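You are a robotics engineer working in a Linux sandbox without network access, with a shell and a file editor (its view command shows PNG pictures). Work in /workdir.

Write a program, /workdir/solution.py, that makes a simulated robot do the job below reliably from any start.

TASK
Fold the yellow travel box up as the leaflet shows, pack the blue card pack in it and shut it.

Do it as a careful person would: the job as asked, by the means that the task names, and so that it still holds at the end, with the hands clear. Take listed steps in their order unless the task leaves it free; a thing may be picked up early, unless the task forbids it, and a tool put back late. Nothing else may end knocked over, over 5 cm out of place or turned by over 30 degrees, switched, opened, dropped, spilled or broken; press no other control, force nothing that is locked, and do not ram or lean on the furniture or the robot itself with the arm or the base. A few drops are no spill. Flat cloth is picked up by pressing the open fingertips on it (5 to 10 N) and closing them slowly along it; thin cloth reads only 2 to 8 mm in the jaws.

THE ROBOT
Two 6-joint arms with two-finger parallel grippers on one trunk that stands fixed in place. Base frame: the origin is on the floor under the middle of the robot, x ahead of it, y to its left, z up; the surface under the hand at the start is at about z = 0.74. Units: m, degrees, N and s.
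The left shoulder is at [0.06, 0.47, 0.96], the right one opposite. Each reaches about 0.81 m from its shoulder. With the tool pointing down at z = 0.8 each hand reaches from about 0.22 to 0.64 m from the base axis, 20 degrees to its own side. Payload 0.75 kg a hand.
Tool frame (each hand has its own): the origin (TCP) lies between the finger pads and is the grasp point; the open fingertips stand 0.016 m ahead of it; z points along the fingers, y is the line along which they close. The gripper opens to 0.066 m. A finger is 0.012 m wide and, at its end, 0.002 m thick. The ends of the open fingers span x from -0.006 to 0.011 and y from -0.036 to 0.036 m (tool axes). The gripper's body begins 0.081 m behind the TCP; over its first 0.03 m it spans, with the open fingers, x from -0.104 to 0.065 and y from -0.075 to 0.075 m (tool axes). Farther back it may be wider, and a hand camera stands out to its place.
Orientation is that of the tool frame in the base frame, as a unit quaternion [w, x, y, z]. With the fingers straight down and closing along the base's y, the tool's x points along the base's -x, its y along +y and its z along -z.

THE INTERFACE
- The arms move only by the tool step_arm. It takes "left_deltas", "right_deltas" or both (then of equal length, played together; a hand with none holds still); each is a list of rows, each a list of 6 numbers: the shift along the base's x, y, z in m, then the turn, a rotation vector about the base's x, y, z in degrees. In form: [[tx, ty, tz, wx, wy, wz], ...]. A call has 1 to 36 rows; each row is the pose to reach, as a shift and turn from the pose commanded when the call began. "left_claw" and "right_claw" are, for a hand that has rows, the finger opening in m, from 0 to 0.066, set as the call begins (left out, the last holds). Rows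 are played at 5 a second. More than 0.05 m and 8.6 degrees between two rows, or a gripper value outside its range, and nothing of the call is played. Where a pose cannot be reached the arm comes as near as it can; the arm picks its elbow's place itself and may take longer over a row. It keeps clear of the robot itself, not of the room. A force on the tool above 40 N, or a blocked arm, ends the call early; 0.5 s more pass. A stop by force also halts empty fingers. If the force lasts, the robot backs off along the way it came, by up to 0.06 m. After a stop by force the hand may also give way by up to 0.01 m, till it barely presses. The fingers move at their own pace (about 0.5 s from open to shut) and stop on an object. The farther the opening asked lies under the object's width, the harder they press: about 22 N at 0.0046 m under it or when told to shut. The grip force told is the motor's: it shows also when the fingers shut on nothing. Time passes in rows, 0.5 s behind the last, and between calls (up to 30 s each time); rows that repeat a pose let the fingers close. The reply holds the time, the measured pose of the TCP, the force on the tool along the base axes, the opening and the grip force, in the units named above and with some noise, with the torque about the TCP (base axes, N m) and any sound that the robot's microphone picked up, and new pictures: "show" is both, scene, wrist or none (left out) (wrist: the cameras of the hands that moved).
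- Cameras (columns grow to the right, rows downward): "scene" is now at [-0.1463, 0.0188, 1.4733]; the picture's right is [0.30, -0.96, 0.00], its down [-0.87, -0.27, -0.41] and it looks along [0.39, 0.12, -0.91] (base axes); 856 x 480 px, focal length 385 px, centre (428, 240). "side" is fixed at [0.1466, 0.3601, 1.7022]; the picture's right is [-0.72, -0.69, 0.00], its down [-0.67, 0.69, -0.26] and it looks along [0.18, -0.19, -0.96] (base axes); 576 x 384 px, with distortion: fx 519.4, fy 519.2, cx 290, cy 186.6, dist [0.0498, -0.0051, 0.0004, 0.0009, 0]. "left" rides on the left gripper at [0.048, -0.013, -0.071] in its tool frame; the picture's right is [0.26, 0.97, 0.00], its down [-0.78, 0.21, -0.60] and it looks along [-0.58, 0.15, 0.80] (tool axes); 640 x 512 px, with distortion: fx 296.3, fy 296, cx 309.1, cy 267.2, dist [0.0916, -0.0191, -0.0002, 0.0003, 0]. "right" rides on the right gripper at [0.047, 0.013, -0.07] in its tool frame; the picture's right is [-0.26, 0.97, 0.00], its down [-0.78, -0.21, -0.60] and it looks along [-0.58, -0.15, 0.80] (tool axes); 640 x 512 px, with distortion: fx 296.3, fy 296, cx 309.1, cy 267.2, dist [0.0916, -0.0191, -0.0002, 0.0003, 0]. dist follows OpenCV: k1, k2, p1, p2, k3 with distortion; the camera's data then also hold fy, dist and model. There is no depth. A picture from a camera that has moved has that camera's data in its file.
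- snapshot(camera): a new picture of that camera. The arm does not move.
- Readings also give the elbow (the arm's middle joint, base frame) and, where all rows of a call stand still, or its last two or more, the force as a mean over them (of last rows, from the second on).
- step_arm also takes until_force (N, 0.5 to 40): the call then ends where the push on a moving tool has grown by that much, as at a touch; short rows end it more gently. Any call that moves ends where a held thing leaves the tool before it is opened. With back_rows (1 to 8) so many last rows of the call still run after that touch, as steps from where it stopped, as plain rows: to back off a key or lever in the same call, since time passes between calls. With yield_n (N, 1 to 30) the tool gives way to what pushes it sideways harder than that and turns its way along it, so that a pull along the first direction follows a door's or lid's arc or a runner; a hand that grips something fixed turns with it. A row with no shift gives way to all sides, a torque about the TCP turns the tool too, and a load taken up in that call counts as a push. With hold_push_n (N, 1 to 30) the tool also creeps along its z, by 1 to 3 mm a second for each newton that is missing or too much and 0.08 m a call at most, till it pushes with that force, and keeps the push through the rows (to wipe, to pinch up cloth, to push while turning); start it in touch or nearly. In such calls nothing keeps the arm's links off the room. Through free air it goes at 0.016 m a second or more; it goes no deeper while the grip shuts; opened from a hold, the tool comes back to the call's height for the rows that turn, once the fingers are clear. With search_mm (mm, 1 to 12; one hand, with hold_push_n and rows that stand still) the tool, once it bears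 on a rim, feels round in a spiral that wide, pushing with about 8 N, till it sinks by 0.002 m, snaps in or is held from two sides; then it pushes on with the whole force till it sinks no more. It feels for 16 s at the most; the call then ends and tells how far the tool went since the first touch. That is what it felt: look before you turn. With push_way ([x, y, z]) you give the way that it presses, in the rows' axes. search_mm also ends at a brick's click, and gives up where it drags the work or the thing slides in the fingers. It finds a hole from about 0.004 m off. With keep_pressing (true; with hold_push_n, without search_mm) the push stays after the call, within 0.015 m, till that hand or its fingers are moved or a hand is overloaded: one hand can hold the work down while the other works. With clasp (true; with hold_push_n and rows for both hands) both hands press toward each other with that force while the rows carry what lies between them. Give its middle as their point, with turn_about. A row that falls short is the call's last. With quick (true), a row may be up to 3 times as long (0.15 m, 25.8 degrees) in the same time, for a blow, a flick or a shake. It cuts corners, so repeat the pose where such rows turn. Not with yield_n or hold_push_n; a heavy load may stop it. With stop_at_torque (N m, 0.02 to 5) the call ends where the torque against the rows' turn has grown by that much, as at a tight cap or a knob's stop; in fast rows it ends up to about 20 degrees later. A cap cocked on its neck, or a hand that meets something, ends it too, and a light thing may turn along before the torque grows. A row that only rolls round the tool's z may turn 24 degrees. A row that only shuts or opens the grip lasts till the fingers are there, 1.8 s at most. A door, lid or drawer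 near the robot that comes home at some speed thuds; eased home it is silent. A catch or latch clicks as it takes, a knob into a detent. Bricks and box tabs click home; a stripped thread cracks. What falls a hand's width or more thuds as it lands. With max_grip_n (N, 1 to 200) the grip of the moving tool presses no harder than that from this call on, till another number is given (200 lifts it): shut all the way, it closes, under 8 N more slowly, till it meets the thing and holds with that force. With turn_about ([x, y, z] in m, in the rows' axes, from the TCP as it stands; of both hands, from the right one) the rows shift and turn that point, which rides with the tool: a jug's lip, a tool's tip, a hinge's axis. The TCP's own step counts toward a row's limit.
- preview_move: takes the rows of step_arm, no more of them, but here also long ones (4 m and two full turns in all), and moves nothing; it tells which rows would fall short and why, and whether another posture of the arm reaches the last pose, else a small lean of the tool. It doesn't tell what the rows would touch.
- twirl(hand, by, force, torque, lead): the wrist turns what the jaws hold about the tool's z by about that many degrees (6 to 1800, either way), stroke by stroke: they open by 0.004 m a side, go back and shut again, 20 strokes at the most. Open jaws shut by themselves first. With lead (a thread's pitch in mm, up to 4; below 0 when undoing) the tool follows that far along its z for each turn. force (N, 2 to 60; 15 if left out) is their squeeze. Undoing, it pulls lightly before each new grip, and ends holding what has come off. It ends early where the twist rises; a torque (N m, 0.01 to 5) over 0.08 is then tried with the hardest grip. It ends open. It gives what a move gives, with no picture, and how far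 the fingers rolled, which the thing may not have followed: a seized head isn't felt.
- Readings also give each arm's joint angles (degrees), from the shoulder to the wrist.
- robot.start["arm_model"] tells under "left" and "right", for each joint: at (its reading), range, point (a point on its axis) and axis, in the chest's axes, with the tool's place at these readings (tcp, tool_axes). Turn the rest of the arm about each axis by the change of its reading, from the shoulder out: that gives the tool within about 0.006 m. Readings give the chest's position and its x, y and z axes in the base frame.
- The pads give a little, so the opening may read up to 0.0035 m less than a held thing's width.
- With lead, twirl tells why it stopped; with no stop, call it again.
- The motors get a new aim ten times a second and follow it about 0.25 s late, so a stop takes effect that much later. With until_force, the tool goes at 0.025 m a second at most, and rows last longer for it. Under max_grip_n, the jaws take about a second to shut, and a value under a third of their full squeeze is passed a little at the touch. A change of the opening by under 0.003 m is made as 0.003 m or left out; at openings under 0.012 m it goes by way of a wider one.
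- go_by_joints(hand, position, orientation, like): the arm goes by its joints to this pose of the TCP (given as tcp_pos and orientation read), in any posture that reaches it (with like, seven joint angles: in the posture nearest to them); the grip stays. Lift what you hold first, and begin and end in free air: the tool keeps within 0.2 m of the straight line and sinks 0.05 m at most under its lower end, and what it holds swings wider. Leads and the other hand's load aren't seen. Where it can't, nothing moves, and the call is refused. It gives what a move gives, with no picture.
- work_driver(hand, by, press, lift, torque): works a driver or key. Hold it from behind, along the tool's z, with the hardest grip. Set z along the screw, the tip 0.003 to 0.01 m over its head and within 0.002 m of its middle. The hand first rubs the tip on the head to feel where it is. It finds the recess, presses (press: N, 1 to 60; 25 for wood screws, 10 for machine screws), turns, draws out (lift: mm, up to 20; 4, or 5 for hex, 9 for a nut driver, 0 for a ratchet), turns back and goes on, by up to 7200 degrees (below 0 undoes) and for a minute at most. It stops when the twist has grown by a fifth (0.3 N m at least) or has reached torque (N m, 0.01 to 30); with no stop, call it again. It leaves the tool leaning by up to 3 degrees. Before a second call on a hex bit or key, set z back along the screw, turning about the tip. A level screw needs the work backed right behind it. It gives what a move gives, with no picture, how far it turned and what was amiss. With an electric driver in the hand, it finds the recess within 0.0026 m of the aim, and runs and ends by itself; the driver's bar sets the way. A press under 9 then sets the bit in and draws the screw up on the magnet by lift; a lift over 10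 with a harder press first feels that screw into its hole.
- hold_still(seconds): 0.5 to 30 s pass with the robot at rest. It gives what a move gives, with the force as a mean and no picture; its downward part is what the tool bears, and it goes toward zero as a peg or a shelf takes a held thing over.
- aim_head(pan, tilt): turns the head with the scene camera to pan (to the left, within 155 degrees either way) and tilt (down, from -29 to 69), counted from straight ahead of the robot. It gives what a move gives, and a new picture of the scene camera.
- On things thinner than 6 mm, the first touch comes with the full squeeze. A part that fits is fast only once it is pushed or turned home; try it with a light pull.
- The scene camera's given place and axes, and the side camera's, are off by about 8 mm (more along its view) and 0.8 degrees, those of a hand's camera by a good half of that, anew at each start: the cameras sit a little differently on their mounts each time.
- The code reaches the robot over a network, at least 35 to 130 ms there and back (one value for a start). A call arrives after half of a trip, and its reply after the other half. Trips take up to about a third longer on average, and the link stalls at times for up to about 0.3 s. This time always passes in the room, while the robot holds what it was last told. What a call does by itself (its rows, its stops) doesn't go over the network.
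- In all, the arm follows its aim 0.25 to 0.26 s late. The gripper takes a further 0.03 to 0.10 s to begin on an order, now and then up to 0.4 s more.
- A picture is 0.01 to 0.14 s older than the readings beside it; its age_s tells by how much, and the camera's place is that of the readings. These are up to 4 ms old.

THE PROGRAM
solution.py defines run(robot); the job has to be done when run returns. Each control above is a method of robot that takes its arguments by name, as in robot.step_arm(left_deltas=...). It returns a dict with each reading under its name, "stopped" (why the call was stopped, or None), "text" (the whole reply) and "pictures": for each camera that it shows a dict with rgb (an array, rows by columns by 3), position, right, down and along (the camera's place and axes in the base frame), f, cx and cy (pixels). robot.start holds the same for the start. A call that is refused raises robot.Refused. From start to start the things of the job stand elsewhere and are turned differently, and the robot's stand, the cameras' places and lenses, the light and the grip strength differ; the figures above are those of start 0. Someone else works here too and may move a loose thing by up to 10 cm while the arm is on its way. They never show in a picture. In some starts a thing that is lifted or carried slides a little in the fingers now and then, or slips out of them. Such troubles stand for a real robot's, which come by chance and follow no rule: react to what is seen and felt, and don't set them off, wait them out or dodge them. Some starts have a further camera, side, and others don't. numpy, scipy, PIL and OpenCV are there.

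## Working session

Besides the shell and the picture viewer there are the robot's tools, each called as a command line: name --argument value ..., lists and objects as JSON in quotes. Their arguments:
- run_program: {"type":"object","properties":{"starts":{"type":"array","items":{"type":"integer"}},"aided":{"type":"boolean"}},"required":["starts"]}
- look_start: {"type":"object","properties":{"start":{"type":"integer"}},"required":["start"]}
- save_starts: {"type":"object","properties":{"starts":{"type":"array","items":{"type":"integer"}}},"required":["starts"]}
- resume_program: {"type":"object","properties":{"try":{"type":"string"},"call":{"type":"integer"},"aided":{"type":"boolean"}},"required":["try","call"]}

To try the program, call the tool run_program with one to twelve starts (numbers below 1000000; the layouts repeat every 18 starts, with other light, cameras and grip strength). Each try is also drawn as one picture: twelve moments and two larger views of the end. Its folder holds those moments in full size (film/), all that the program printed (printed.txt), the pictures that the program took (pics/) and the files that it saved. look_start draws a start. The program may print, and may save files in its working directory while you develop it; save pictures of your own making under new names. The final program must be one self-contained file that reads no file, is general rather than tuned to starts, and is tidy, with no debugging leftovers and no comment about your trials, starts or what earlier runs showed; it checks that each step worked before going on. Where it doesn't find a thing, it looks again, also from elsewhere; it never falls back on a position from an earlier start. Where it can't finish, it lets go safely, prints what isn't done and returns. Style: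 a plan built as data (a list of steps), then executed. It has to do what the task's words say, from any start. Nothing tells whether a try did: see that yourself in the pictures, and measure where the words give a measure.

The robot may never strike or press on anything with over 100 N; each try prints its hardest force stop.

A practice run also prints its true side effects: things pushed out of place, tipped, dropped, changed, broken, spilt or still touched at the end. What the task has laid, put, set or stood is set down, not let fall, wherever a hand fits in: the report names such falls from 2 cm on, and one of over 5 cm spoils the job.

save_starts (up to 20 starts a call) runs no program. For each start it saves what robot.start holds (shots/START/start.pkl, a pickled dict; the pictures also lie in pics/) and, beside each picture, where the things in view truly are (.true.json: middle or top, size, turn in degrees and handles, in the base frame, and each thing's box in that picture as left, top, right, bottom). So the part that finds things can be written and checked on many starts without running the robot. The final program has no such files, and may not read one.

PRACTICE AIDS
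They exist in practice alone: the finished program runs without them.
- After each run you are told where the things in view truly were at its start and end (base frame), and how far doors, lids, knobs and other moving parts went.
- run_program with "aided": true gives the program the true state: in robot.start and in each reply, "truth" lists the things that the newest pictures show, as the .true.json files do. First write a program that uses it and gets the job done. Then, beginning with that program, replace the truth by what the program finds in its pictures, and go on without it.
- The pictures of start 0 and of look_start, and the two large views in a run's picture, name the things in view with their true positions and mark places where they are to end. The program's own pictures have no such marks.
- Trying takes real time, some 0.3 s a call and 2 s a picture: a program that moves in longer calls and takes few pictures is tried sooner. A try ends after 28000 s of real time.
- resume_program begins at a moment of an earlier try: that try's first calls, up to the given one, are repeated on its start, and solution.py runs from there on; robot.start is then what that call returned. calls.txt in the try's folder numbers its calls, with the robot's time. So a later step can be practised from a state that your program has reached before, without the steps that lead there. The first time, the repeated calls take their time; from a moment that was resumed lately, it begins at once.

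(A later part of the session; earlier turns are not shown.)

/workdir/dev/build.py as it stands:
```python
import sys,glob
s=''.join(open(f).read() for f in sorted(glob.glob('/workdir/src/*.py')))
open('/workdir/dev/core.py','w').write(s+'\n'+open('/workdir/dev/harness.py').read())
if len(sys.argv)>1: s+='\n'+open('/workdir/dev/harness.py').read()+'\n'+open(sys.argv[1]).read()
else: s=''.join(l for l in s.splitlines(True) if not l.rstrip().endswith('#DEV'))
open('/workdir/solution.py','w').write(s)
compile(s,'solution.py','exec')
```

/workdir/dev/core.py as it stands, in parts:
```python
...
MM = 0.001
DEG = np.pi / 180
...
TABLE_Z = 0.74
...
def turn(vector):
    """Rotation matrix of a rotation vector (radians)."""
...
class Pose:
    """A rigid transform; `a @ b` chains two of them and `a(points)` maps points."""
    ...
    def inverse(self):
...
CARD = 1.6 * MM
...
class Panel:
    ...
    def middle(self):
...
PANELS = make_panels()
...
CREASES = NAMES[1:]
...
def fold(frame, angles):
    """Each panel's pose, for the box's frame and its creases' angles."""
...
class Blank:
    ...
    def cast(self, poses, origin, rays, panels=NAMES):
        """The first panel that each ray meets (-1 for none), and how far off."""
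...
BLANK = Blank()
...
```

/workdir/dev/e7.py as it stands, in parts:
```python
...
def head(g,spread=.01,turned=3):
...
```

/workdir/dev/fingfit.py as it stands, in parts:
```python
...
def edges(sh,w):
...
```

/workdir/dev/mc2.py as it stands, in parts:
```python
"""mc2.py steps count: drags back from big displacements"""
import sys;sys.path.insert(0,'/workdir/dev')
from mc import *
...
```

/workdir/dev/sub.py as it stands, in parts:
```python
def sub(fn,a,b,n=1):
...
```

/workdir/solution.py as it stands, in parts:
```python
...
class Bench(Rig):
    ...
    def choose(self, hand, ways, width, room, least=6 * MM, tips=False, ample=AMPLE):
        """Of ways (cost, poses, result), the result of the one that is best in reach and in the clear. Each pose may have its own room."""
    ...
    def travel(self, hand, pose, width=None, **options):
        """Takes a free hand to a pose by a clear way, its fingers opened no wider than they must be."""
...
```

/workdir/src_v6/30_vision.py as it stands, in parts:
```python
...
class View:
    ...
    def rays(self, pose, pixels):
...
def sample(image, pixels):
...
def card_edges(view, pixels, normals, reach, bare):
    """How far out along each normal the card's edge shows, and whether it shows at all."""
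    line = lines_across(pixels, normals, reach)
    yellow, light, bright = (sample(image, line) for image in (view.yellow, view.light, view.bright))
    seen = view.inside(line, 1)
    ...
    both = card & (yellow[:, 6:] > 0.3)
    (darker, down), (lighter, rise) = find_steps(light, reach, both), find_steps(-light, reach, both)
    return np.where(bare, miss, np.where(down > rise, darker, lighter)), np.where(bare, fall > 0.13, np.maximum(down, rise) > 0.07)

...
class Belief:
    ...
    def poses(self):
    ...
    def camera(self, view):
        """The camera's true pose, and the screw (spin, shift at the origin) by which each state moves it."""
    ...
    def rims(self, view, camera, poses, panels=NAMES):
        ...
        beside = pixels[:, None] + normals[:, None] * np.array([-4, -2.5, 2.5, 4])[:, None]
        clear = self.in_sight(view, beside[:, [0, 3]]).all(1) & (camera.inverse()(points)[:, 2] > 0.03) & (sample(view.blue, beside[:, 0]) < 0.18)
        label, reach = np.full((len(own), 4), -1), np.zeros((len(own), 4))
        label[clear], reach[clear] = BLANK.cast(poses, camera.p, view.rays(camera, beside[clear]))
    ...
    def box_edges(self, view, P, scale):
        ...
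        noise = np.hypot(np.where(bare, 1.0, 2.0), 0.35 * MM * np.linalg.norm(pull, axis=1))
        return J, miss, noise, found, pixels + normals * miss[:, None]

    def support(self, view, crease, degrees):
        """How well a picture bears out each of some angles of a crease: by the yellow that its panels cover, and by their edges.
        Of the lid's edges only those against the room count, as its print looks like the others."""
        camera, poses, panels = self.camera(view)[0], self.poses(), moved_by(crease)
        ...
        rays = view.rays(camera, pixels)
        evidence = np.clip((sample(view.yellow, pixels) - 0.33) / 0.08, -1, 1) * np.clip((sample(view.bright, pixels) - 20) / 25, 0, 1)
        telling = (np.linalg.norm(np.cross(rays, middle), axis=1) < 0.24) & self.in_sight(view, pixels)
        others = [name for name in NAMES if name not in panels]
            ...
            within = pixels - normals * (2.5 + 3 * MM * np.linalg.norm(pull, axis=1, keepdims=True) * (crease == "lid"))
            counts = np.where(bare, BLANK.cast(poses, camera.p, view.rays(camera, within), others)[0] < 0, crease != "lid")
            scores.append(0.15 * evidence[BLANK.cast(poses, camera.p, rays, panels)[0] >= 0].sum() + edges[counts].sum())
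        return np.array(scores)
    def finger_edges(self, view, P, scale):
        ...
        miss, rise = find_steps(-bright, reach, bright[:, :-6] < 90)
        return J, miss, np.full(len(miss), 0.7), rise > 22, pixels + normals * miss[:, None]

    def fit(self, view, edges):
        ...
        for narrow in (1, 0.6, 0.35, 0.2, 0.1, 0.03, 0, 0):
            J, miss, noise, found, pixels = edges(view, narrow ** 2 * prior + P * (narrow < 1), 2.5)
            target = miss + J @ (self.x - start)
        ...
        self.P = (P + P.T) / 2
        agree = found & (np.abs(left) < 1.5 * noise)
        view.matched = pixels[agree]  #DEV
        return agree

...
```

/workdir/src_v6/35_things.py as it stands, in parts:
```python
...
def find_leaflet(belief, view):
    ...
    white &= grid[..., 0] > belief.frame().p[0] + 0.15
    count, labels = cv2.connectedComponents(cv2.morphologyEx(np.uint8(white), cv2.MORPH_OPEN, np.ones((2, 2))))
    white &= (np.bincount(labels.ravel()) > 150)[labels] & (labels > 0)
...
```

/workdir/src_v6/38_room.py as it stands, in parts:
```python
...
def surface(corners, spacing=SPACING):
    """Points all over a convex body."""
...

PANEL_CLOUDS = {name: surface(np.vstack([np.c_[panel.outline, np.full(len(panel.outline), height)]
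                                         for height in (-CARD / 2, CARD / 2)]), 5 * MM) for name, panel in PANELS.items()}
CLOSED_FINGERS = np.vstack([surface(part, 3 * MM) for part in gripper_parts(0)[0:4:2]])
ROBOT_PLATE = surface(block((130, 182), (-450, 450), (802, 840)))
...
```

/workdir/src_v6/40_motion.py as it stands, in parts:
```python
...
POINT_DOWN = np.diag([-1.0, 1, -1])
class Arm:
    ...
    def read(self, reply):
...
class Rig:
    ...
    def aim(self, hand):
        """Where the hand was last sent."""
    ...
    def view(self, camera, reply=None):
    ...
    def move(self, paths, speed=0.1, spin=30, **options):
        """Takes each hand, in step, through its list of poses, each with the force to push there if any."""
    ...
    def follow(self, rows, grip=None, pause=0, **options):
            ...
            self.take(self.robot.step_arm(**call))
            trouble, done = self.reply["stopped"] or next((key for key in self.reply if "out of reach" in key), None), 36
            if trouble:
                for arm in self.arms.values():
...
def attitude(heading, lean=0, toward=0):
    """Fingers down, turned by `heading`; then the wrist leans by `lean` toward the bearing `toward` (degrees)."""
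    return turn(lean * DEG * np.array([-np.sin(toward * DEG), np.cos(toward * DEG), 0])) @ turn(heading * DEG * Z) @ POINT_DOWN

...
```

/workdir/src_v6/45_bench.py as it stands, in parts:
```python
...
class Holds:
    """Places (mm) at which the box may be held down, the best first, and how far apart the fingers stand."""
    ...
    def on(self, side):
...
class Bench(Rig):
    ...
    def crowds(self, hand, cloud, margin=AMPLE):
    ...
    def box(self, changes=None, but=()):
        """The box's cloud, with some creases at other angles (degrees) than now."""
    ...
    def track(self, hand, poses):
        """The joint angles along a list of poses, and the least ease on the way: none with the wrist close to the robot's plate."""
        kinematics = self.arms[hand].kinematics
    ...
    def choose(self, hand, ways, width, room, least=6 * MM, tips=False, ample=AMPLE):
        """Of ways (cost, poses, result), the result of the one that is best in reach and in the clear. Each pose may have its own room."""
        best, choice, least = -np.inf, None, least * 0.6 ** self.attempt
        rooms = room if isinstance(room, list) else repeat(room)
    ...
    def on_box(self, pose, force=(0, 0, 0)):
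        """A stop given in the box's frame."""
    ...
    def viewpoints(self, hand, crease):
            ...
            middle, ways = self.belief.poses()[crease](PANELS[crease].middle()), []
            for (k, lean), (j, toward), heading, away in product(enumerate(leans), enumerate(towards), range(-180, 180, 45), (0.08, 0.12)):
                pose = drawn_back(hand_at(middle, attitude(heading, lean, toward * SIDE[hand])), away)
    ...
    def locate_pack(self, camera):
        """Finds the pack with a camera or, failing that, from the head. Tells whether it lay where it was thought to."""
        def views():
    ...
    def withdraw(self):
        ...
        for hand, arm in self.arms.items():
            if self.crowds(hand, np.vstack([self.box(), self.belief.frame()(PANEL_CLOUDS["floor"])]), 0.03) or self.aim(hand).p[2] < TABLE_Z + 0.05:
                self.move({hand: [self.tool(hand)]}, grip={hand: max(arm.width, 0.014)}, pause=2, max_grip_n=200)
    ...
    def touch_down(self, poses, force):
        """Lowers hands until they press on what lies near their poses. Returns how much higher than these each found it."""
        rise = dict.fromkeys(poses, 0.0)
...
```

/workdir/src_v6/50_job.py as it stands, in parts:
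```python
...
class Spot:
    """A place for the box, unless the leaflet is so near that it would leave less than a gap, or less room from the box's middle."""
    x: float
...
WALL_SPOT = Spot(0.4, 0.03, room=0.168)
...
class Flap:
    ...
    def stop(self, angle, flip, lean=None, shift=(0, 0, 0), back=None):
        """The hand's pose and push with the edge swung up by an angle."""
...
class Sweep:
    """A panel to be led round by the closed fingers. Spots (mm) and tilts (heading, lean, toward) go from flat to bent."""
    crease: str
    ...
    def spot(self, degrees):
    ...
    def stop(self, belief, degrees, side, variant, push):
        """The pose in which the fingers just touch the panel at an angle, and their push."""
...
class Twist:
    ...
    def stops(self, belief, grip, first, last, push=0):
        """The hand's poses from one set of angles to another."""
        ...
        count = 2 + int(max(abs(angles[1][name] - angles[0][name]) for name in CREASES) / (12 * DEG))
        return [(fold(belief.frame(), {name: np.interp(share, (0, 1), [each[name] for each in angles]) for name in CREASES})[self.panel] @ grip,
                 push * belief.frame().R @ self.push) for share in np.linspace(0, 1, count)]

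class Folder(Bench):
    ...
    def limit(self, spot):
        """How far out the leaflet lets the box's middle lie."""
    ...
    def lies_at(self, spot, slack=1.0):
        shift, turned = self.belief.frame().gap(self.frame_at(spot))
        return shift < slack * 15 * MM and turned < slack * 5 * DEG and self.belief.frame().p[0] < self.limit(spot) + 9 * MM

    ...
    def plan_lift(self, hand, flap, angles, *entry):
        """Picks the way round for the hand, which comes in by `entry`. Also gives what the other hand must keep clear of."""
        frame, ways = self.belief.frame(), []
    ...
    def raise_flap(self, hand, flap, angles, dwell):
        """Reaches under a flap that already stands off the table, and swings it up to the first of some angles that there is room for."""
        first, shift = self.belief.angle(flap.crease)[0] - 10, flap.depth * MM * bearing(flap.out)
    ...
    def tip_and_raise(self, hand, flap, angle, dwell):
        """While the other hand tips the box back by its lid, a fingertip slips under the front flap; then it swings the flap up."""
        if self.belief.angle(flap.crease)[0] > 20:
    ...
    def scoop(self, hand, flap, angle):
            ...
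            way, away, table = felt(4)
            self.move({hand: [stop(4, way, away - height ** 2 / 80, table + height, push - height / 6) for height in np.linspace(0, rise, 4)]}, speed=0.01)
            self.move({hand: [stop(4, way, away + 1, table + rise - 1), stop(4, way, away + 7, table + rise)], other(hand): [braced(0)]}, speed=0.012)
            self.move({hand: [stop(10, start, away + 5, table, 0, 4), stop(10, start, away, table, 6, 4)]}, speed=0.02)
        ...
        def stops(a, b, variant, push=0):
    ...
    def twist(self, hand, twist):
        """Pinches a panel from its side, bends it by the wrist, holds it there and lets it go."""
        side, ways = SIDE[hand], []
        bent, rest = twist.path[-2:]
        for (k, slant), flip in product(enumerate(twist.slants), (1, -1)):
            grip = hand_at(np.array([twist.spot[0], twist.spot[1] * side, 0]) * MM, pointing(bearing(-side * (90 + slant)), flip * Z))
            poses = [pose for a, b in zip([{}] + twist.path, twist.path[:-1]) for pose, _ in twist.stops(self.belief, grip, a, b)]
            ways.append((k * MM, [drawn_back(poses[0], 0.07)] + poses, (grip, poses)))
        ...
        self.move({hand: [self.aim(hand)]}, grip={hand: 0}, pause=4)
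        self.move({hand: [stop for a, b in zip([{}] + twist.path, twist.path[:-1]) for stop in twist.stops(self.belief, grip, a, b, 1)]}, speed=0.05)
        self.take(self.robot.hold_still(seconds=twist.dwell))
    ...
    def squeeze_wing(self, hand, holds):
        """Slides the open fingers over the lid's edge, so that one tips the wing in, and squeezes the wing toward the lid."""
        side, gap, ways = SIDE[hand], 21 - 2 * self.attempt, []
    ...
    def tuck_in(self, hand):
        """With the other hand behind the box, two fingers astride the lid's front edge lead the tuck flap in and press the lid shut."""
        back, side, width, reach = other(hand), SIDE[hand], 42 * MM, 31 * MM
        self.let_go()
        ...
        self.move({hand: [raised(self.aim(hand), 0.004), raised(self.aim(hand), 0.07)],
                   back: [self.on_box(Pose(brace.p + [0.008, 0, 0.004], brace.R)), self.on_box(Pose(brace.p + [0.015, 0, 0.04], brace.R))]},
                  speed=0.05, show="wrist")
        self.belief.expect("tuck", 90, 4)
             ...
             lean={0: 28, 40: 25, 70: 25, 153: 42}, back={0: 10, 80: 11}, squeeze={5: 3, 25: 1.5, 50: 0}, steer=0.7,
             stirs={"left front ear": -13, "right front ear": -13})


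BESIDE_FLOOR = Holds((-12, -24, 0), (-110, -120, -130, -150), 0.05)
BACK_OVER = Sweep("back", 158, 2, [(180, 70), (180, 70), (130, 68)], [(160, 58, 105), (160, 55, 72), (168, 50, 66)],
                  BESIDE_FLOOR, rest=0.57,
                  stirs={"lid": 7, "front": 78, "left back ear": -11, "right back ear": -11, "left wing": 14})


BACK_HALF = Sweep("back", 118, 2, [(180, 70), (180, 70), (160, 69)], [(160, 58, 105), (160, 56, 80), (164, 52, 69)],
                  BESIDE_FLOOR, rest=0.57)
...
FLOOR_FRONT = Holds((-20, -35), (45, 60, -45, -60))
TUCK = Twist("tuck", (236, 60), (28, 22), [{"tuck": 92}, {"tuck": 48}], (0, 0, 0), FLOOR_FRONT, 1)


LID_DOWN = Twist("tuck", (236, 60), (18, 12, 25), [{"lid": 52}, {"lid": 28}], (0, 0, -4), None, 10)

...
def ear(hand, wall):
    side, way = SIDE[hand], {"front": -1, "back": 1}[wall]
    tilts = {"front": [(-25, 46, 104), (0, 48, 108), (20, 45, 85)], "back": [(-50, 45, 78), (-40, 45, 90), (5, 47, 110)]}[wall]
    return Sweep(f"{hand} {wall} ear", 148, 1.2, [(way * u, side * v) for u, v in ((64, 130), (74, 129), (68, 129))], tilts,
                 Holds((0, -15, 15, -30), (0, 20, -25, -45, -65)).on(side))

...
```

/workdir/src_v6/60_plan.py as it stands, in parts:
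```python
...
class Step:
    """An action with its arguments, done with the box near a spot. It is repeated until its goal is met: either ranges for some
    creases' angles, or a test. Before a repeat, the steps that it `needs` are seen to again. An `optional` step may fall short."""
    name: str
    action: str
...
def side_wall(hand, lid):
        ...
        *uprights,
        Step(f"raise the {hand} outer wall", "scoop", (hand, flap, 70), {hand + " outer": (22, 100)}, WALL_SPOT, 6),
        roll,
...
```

```bash
cd /workdir && cat > dev/wrap.py <<'EOF'
import sys,glob,tokenize,io,ast,textwrap
W=120
def once(src):
    lines=src.splitlines(True)
    toks=list(tokenize.generate_tokens(io.StringIO(src).readline))
    stack=[];cands={}
    for i,t in enumerate(toks):
        if t.type==tokenize.OP and t.string in '([{' and t.string: stack.append(t)
        elif t.type==tokenize.OP and t.string in ')]}' and t.string: stack.pop()
        elif stack and toks[i+1].start[0]==t.start[0] and toks[i+1].type not in (tokenize.NL,tokenize.COMMENT):
            if t.string==',' : cands.setdefault(t.start[0],[]).append((len(stack),1,t.end[1],stack[-1].end[1]))
            elif t.type==tokenize.NAME and t.string=='for' and toks[i-1].start[0]==t.start[0]:
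                cands.setdefault(t.start[0],[]).append((len(stack),0,t.start[1],stack[-1].end[1]))
    for n,l in enumerate(lines,1):
        if len(l.rstrip('\n'))<=W or '"""' in l: continue
        ok=[]
        for depth,kind,col,ind in cands.get(n,[]):
            a,b=l[:col].rstrip(),' '*ind+l[col:].strip()
            if len(a)<=W and len(b)<=W and len(b.strip())>8: ok.append((depth,kind,-col,a,b))
        if ok:
            _,_,_,a,b=min(ok); lines[n-1]=a+'\n'+b+'\n'; return ''.join(lines),True
    return src,False
for f in sorted(glob.glob('src/*.py')):
    s=s0=open(f).read(); go=True
    while go: s,go=once(s)
    assert ast.dump(ast.parse(s))==ast.dump(ast.parse(s0))
    open(f,'w').write(s)
EOF
python3 - <<'EOF'
import sys
sys.path.insert(0,'/workdir/dev')
from sub import *
v='src/30_vision.py'
sub(v,'''    return np.where(bare, miss, np.where(down > rise, darker, lighter)), np.where(bare, fall > 0.13, np.maximum(down, rise) > 0.07)''',
'''    return (np.where(bare, miss, np.where(down > rise, darker, lighter)),
            np.where(bare, fall > 0.13, np.maximum(down, rise) > 0.07))''')
sub(v,'''(camera.inverse()(points)[:, 2] > 0.03) & (sample(view.blue, beside[:, 0]) < 0.18)''','''(camera.inverse()(points)[:, 2] > 0.03)
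        clear &= sample(view.blue, beside[:, 0]) < 0.18''')
sub(v,'''by the yellow that its panels cover, and by their edges.
        Of the lid's''','''by the yellow that its panels cover, and by
        their edges. Of the lid's''')
sub(v,''' / 0.08, -1, 1) * np.clip((sample(view.bright, pixels) - 20) / 25, 0, 1)''',''' / 0.08, -1, 1)
        evidence = evidence * np.clip((sample(view.bright, pixels) - 20) / 25, 0, 1)''')
sub(v,'''            counts = np.where(bare, BLANK.cast(poses, camera.p, view.rays(camera, within), others)[0] < 0, crease != "lid")
            scores.append(0.15 * evidence[BLANK.cast(poses, camera.p, rays, panels)[0] >= 0].sum() + edges[counts].sum())''',
'''            alone = BLANK.cast(poses, camera.p, view.rays(camera, within), others)[0] < 0
            covered = BLANK.cast(poses, camera.p, rays, panels)[0] >= 0
            scores.append(0.15 * evidence[covered].sum() + edges[np.where(bare, alone, crease != "lid")].sum())''')
r='src/38_room.py'
sub(r,'''PANEL_CLOUDS = {name: surface(np.vstack([np.c_[panel.outline, np.full(len(panel.outline), height)]
                                         for height in (-CARD / 2, CARD / 2)]), 5 * MM) for name, panel in PANELS.items()}''',
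'''PANEL_CLOUDS = {name: surface(np.vstack([np.c_[panel.outline, np.full(len(panel.outline), height)]
                                         for height in (-CARD / 2, CARD / 2)]), 5 * MM)
                for name, panel in PANELS.items()}''')
m='src/40_motion.py'
sub(m,'''            trouble, done = self.reply["stopped"] or next((key for key in self.reply if "out of reach" in key), None), 36
''','''            trouble = self.reply["stopped"] or next((key for key in self.reply if "out of reach" in key), None)
            done = 36
''')
sub(m,'''    return turn(lean * DEG * np.array([-np.sin(toward * DEG), np.cos(toward * DEG), 0])) @ turn(heading * DEG * Z) @ POINT_DOWN''',
'''    axis = np.array([-np.sin(toward * DEG), np.cos(toward * DEG), 0])
    return turn(lean * DEG * axis) @ turn(heading * DEG * Z) @ POINT_DOWN''')
b='src/45_bench.py'
sub(b,'''"""The joint angles along a list of poses, and the least ease on the way: none with the wrist close to the robot's plate."""''',
'''"""The joint angles along some poses, and the least ease on the way: none with the wrist near the robot."""''')
sub(b,'''"""Of ways (cost, poses, result), the result of the one that is best in reach and in the clear. Each pose may have its own room."""''',
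'''"""Of ways (cost, poses, result), the result of the one that is best in reach and in the clear.
        Each pose may have its own room."""''')
sub(b,'''"""Finds the pack with a camera or, failing that, from the head. Tells whether it lay where it was thought to."""''',
'''"""Finds the pack with a camera or, failing that, from the head. Tells whether it lay where expected."""''')
sub(b,'''            if self.crowds(hand, np.vstack([self.box(), self.belief.frame()(PANEL_CLOUDS["floor"])]), 0.03) or self.aim(hand).p[2] < TABLE_Z + 0.05:''',
'''            box = np.vstack([self.box(), self.belief.frame()(PANEL_CLOUDS["floor"])])
            if self.crowds(hand, box, 0.03) or self.aim(hand).p[2] < TABLE_Z + 0.05:''')
sub(b,'''"""Lowers hands until they press on what lies near their poses. Returns how much higher than these each found it."""''',
'''"""Lowers hands until they press on what lies near their poses. Returns how much higher each found it."""''')
sub(b,'''            for (k, lean), (j, toward), heading, away in product(enumerate(leans), enumerate(towards), range(-180, 180, 45), (0.08, 0.12)):''',
'''            choices = product(enumerate(leans), enumerate(towards), range(-180, 180, 45), (0.08, 0.12))
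            for (k, lean), (j, toward), heading, away in choices:''')
j='src/50_job.py'
sub(j,'''"""A place for the box, unless the leaflet is so near that it would leave less than a gap, or less room from the box's middle."""''',
'''"""A place for the box, unless the leaflet would leave less than a gap there, or less room from the box's middle."""''')
sub(j,'''"""A panel to be led round by the closed fingers. Spots (mm) and tilts (heading, lean, toward) go from flat to bent."""''',
'''"""A panel to be led round by closed fingers. Spots (mm) and tilts (heading, lean, toward) go from flat to bent."""''')
sub(j,'''        return [(fold(belief.frame(), {name: np.interp(share, (0, 1), [each[name] for each in angles]) for name in CREASES})[self.panel] @ grip,
                 push * belief.frame().R @ self.push) for share in np.linspace(0, 1, count)]''',
'''        stages = [{name: np.interp(share, (0, 1), [each[name] for each in angles]) for name in CREASES}
                  for share in np.linspace(0, 1, count)]
        frame = belief.frame()
        return [(fold(frame, stage)[self.panel] @ grip, push * frame.R @ self.push) for stage in stages]''')
sub(j,'''        return shift < slack * 15 * MM and turned < slack * 5 * DEG and self.belief.frame().p[0] < self.limit(spot) + 9 * MM''',
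'''        clear = self.belief.frame().p[0] < self.limit(spot) + 9 * MM
        return shift < slack * 15 * MM and turned < slack * 5 * DEG and clear''')
sub(j,'''"""Picks the way round for the hand, which comes in by `entry`. Also gives what the other hand must keep clear of."""''',
'''"""Picks the way round for the hand, which comes in by `entry`. Also gives what the other hand must avoid."""''')
sub(j,'''"""Reaches under a flap that already stands off the table, and swings it up to the first of some angles that there is room for."""''',
'''"""Reaches under a flap that stands off the table, and swings it up to the first angle there is room for."""''')
sub(j,'''"""While the other hand tips the box back by its lid, a fingertip slips under the front flap; then it swings the flap up."""''',
'''"""While the other hand tips the box back by its lid, a fingertip slips under a flap; then it swings it up."""''')
sub(j,'''"""Slides the open fingers over the lid's edge, so that one tips the wing in, and squeezes the wing toward the lid."""''',
'''"""Slides the open fingers over the lid's edge, so that one tips the wing in, and squeezes it toward the lid."""''')
sub(j,'''"""With the other hand behind the box, two fingers astride the lid's front edge lead the tuck flap in and press the lid shut."""''',
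'''"""With the other hand behind the box, two fingers astride the lid's front edge lead the tuck flap in and
        press the lid shut."""''')
sub(j,'''            self.move({hand: [stop(4, way, away - height ** 2 / 80, table + height, push - height / 6) for height in np.linspace(0, rise, 4)]}, speed=0.01)''',
'''            self.move({hand: [stop(4, way, away - height ** 2 / 80, table + height, push - height / 6)
                              for height in np.linspace(0, rise, 4)]}, speed=0.01)''')
sub(j,'''        self.move({hand: [stop for a, b in zip([{}] + twist.path, twist.path[:-1]) for stop in twist.stops(self.belief, grip, a, b, 1)]}, speed=0.05)''',
'''        self.move({hand: [stop for a, b in legs for stop in twist.stops(self.belief, grip, a, b, 1)]}, speed=0.05)''')
sub(j,'''            poses = [pose for a, b in zip([{}] + twist.path, twist.path[:-1]) for pose, _ in twist.stops(self.belief, grip, a, b)]''',
'''            poses = [pose for a, b in legs for pose, _ in twist.stops(self.belief, grip, a, b)]''')
sub(j,'''        bent, rest = twist.path[-2:]
''','''        legs, (bent, rest) = list(zip([{}] + twist.path, twist.path[:-1])), twist.path[-2:]
''')
sub(j,'''                   back: [self.on_box(Pose(brace.p + [0.008, 0, 0.004], brace.R)), self.on_box(Pose(brace.p + [0.015, 0, 0.04], brace.R))]},
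                  speed=0.05, show="wrist")''','''                   back: [self.on_box(Pose(brace.p + [0.008, 0, 0.004], brace.R)),
                          self.on_box(Pose(brace.p + [0.015, 0, 0.04], brace.R))]}, speed=0.05, show="wrist")''')
sub(j,'''    tilts = {"front": [(-25, 46, 104), (0, 48, 108), (20, 45, 85)], "back": [(-50, 45, 78), (-40, 45, 90), (5, 47, 110)]}[wall]
    return Sweep(f"{hand} {wall} ear", 148, 1.2, [(way * u, side * v) for u, v in ((64, 130), (74, 129), (68, 129))], tilts,
                 Holds((0, -15, 15, -30), (0, 20, -25, -45, -65)).on(side))''',
'''    spots = [(way * u, side * v) for u, v in ((64, 130), (74, 129), (68, 129))]
    tilts = {"front": [(-25, 46, 104), (0, 48, 108), (20, 45, 85)],
             "back": [(-50, 45, 78), (-40, 45, 90), (5, 47, 110)]}[wall]
    holds = Holds((0, -15, 15, -30), (0, 20, -25, -45, -65)).on(side)
    return Sweep(f"{hand} {wall} ear", 148, 1.2, spots, tilts, holds)''')
sub(j,'''"right front ear": -13})


BESIDE''','''"right front ear": -13})

BESIDE''')
sub(j,'''"left wing": 14})


BACK_HALF''','''"left wing": 14})
BACK_HALF''')
sub(j,'''FLOOR_FRONT, 1)


LID_DOWN''','''FLOOR_FRONT, 1)
LID_DOWN''')
p='src/60_plan.py'
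sub(p,'''    """An action with its arguments, done with the box near a spot. It is repeated until its goal is met: either ranges for some
    creases' angles, or a test. Before a repeat, the steps that it `needs` are seen to again. An `optional` step may fall short."""''',
'''    """An action with its arguments, done with the box near a spot. It is repeated until its goal is met: either ranges
    for some creases' angles, or a test. Before a repeat, the steps that it `needs` are seen to again. An `optional`
    step may fall short."""''')
sub(v,'''        agree = found & (np.abs(left) < 1.5 * noise)
        view.matched = pixels[agree]  #DEV
        return agree''','''        view.matched = pixels[found & (np.abs(left) < 1.5 * noise)]  #DEV
        return found & (np.abs(left) < 1.5 * noise)''')
EOF
cp -r src /tmp/src_prewrap; python3 dev/wrap.py; awk 'length>120 {print FILENAME":"FNR": "$0}' src/*.py | cut -c5-; diff -r /tmp/src_prewrap src | grep '^>' 
```

```text
>                    *(tree.query(cloud, distance_upper_bound=AMPLE + berth)[0].min() - berth
>                      for tree, berth in self.trees))
>         self.take(self.robot.go_by_joints(hand=hand, position=pose.p.tolist(),
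>                                           orientation=[float(v) for v in (w, *xyz)], **options))
>                 call[hand + "_deltas"] = [[*(pose.p - before[hand].p).tolist(),
>                                            *(rotvec(pose.R @ before[hand].R.T) / DEG).tolist()]
>             clear = min(ample, *(each.clearance(pose(gripper_cloud(round(width, 2), tips)))
>                                  for each, pose in zip(rooms, poses)))
>             clear = min(ample, *(each.clearance(arm_cloud(self.arms[hand].kinematics, q, width, tips))
>                                  for each, q in zip(rooms, route)))
>         ends = [(arm.kinematics.pose(q).p, room.clearance(arm_cloud(arm.kinematics, q, narrow)) - 2 * MM)
>                 for q in (start, goal)]
>         return self.choose(hand, ways, holds.span, Room(self.surroundings(), self.box(), *clouds, arm=arm),
>                            ample=12 * MM)
>         return np.array([np.interp(degrees, np.linspace(0, self.angle, len(values)), each)
>                          for each in np.transpose(values)])
>         pose = hand_at(poses[self.crease](self.spot(degrees)),
>                        belief.frame().R @ attitude(heading * side, lean, toward * side))
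>             self.travel(hand,
>                         self.choose(hand, [(k * MM, [spot], spot) for k, spot in enumerate(spots)], WIDE_OPEN, room),
>             for point, R in (((-10, 130, 70), attitude(-90 * side, 25, 80 * side)),
>                              ((40, 120, 60), attitude(0, 35, 80 * side)),
>                 self.travel(hand, self.belief.frame() @ hand_at(np.array(point) * [1, side, 1] * MM, R), WIDE_OPEN,
>                             show="wrist")
>         self.move({hand: [(raised(start, rise), pull), (raised(end, rise), pull), (raised(end, rise), -4 * Z)]},
>                   speed=0.06)
>                     ways.append((cost + k * 2 * MM,
>                                  [raised(each @ grip, lift) for each, lift in zip(frames, lifts)], grip))
>         self.move({hand: [raised(self.aim(hand), 4 * MM), raised(self.aim(hand), 0.07)] for hand in HANDS},
>                   show="wrist")
>         flip, poses = self.choose(hand, ways, flap.width,
>                                   Room(self.surroundings(), self.box(but=moved_by(flap.crease))))
>                 self.move({hand: [stop(each) for each in np.linspace(a, b, 7)]}, speed=0.03, spin=20,
>                           show="wrist" if glance else "none")
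>         self.move({hand: [self.on_box(flap.stop(each, flip)[0]) for each in np.linspace(last, max(5, rest - 16), 6)]},
>                   speed=0.06)
>             lids = [fold(self.belief.frame(), self.belief.angles() | {"back": back - tilt * DEG})["lid"]
>                     for tilt in tilts]
>         flip, obstacles = self.plan_lift(hand, flap, np.linspace(0, angle, 4),
>                                          (0, 4, (start * along + 10 * out + 24 * Z) * MM, 0),
>             self.move({hand: [stop(4, start, 5, 0, 0, 4), stop(4, start, 0, 0, 6, 4),
>                               stop(4, start, 0, 0, max(6, push), 3)],
>             self.move({hand: [stop(4, way, away + 1, table + rise - 1), stop(4, way, away + 7, table + rise)],
>                        other(hand): [braced(0)]}, speed=0.012)
>             self.move({hand: [stop(12, start * 0.8, away, table, 5, 3, 3), stop(lean, 0, away - 4, table, 5, 2, 3)]},
>                       speed=0.015, spin=15)
>         variant, poses = self.choose(hand, ways, 0, Room(self.surroundings(), self.box(but=moved_by(name))),
>                                      3 * MM, True)
>             grip = hand_at(np.array([twist.spot[0], twist.spot[1] * side, 0]) * MM,
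>                            pointing(bearing(-side * (90 + slant)), flip * Z))
>                           self.on_box(raised(goal @ grip, 0.062)), self.on_box(raised(goal @ grip, 0.012))]},
>                   show="wrist")
>             pose = hand_at(front + np.array(shift) * MM, turn(-side * aside * DEG * X) @ attitude(flip * 90, lean, 180),
>                            flip, width)
>         path = [(lid, tuck, 0, width, (-3, 0, 14)), (lid, tuck, 0), (lid + 5, tuck + 15, 1), (50, 82, 3), (57, 96, 3),
>                 (61, 104, 3), (64, 106, 3), (71, 104, 3)]
>                        back: [(self.on_box(brace)[0], more[back] - 0.7 * push * [1, 1, 0]) for _, push in stops]},
>                       speed=0.03)
>         ways = [(cost, [self.belief.frame() @ hand_at(spot, R)], hand_at(spot, R))
>                 for cost, R in pressing_attitudes(hand)
>         self.move({hand: [self.on_box(raised(pose, 6 * MM)), self.on_box(pose, -(6 + 2 * self.attempt) * Z)]},
>                   speed=0.03, pause=30)
>     return Twist("lid", (122, 64), (35, 25, 45),
>                  [{"back": 92, "lid": 0}, {"back": 92, "lid": -angle}, {"back": 91, "lid": -0.55 * angle}],
>     return Twist(hand + " wing", (175, 103), (42, 45, 38, 52, 58), [{hand + " wing": 85}, {hand + " wing": 45}],
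>                  (0, 0, 0), FLOOR_FRONT, 5)
>     return Flap(hand + " outer", (-8, 187.5 * side), 90 * side, 0.13,
>                 Holds((-15, -25, 0, 15), (0, -20, -30, -40)).on(side),
>                 lean={0: 30}, back={0: 6, 35: 9, 80: 14}, squeeze={10: 3, 30: 2, 60: 0}, slide=-16 * side, rub=(6, 5),
>                 width=0.056)
> ROLL_OVER = [(92, 82, 30, 50, -2.5, 0), (73, 79, 30, 50, -2.5, -1.5), (61, 68, 30, 50, -1.5, -2.5),
>              (57, 59, 30, 50, 0, -3)]
> FOLD_DOWN = [(54, 49, 22, 42, 0, -3), (55, 39, 13, 38, 0, -3), (60, 28, 9, 33, 0, -2.5), (66, 18, 6, 27, 0, -2),
>              (73, 11, 3, 19, 0, -1), (85, 9, 0, 6, 0, 0)]
>         Step("set the front wall upright", "sweep_round", ("left", FRONT_NUDGE), {"front": (86, 100)}, WALL_SPOT,
>              2, True),
>         Step("lean the lid back", "twist", (other(hand), lid_back(lid)),
>              {"lid": (-45, 6 - 0.55 * lid), "back": (86, 96)}, WALL_SPOT, 3, True))
>         Step(f"click the {hand} wall's tabs home", "seat_wall", (hand,), Folder.tabs_clicked, optional=True,
>              needs=(roll,)),
>     *[Step(f"fold the {hand} {wall} ear in", "sweep_round", (hand, ear(hand, wall)), {f"{hand} {wall} ear": (74, 110)},
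>            WALL_SPOT)
>     *[Step(f"bend the {hand} wing in", "twist", (hand, wing(hand)), {hand + " wing": (30, 110)}, CLOSE_SPOT)
>       for hand in ("right", "left")],
>     *[Step(f"crease the {hand} wing", "squeeze_wing", (hand, FLOOR_FRONT), {hand + " wing": (78, 110)}, CLOSE_SPOT)
>       for hand in HANDS],
```

```bash
cd /workdir && grep -ln "matched" dev/*.py | grep -v core; python3 - <<'EOF'
import sys
sys.path.insert(0,'/workdir/dev')
from sub import *
v='src/30_vision.py'
sub(v,'''        view.matched = pixels[found & (np.abs(left) < 1.5 * noise)]  #DEV
''','')
sub(v,'J, miss, noise, found, pixels = edges(','J, miss, noise, found = edges(')
sub(v,'return J, miss, noise, found, pixels + normals * miss[:, None]','return J, miss, noise, found')
sub(v,'rise > 22, pixels + normals * miss[:, None]','rise > 22')
j='src/50_job.py'
sub(j,'''            self.travel(hand,
                        self.choose(hand, [(k * MM, [spot], spot) for k, spot in enumerate(spots)], WIDE_OPEN, room),
                        WIDE_OPEN, show="wrist")''','''            pose = self.choose(hand, [(k * MM, [spot], spot) for k, spot in enumerate(spots)], WIDE_OPEN, room)
            self.travel(hand, pose, WIDE_OPEN, show="wrist")''')
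p='src/60_plan.py'
sub(p,'''{"front": (86, 100)}, WALL_SPOT,
             2, True),''','''{"front": (86, 100)}, WALL_SPOT,
             tries=2, optional=True),''')
sub(p,'WALL_SPOT, 3, True))','WALL_SPOT, tries=3, optional=True))')
s=open(p).read().replace('_SPOT, 6)','_SPOT, tries=6)'); open(p,'w').write(s)
EOF
python3 dev/wrap.py; python3 dev/build.py; awk 'length>120' solution.py; python3 - <<'EOF'
import ast,re,collections
src=open('/workdir/solution.py').read(); t=ast.parse(src)
words=collections.Counter(re.findall(r'\w+',src))
for n in ast.walk(t):
    if isinstance(n,(ast.FunctionDef,ast.ClassDef)) and words[n.name]<2: print('unused def',n.name)
    if isinstance(n,ast.Name) and isinstance(n.ctx,ast.Store) and words[n.id]<2: print('unused name',n.id,n.lineno)
    if isinstance(n,ast.Attribute) and isinstance(n.ctx,ast.Store) and words[n.attr]<2: print('unused attr',n.attr,n.lineno)
    if isinstance(n,ast.alias) and words[(n.asname or n.name)]<2: print('unused import',n.name)
    if isinstance(n,ast.FunctionDef):
        loads={x.id for x in ast.walk(n) if isinstance(x,ast.Name) and isinstance(x.ctx,ast.Load)}
        for x in ast.walk(n):
            if isinstance(x,ast.Name) and isinstance(x.ctx,ast.Store) and x.id not in loads and x.id!='_': print('local',n.name,x.id)
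            if isinstance(x,ast.arg) and x.arg not in loads and x.arg!='self': print('arg',n.name,x.arg)
EOF
grep -n "truth\|open(\|DEV\|pickle" solution.py; sed -n '/^PLAN/,/^]/p' solution.py
```

```text
dev/harness.py
local find_leaflet count
unused def run
unused def __matmul__
unused def __call__
PLAN = [
    Step("find the blank, the pack and the leaflet", "survey"),
    Step("slide the pack out of the way", "clear_pack", (), Folder.pack_is_clear),
    move_box("square the blank up", NEAR_SPOT),
    Step("match the hands to their cameras", "calibrate"),
    Step("tip a wing up as a handle", "scoop", ("left", WING, 42), {"left wing": (16, 90)}, NEAR_SPOT, tries=6),
    Step("raise the back wall", "raise_flap", ("left", BACK, (97, 85, 72), 20), {"back": (28, 100)}, NEAR_SPOT),
    move_box("slide the box out", BACK_SPOT),
    Step("raise the back wall clear of the leaflet", "sweep_round", ("left", BACK_HALF),
         lambda folder: folder.limit(BACK_SPOT) > 0.39 or folder.meets({"back": (60, 100)}), BACK_SPOT),
    move_box("slide the box farther out", FRONT_SPOT),
    Step("crease the front wall", "tip_and_raise", ("left", FRONT, 153, 20), {"front": (82, 100)}, FRONT_SPOT, tries=6),
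    Step("crease the back wall", "sweep_round", ("left", BACK_OVER), {"back": (80, 100)}, BACK_SPOT),
    *[Step(f"fold the {hand} {wall} ear in", "sweep_round", (hand, ear(hand, wall)), {f"{hand} {wall} ear": (74, 110)},
           WALL_SPOT)
      for hand in HANDS for wall in ("front", "back")],
    *side_wall("right", 24),
    *side_wall("left", 45),
    Step("put the pack in the box", "load_pack", (), Folder.pack_is_in, WALL_SPOT),
    move_box("draw the box nearer", CLOSE_SPOT),
    Step("crease the tuck flap", "twist", ("right", TUCK), {"tuck": (35, 75)}, CLOSE_SPOT),
    *[Step(f"bend the {hand} wing in", "twist", (hand, wing(hand)), {hand + " wing": (30, 110)}, CLOSE_SPOT)
      for hand in ("right", "left")],
    *[Step(f"crease the {hand} wing", "squeeze_wing", (hand, FLOOR_FRONT), {hand + " wing": (78, 110)}, CLOSE_SPOT)
      for hand in HANDS],
    Step("lower the lid with the wings inside", "twist", ("right", LID_DOWN), {"lid": (20, 100)}, CLOSE_SPOT),
    Step("tuck the flap in and shut the lid", "tuck_in", ("right",), {"lid": (70, 100)}, CLOSE_SPOT),
    Step("press the lid home", "press_lid", ("right",), tries=3),
]
```

```bash
cd /workdir && grep -n "matched" dev/harness.py | cut -c1-200; sed -i 's/    count, labels = cv2.connectedComponents(cv2.morph/    _, labels = cv2.connectedComponents(cv2.morph/' src/35_things.py; python3 dev/build.py; md5sum solution.py; cp solution.py final_v1.py; cp -r src src_v7; python3 -c "import solution; print(len(solution.PLAN))"
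```

```text
9:    for q in getattr(view,'matched',[]):
7fbc4d1ef9ba55a750f0c59e327a03b4  solution.py
35
```

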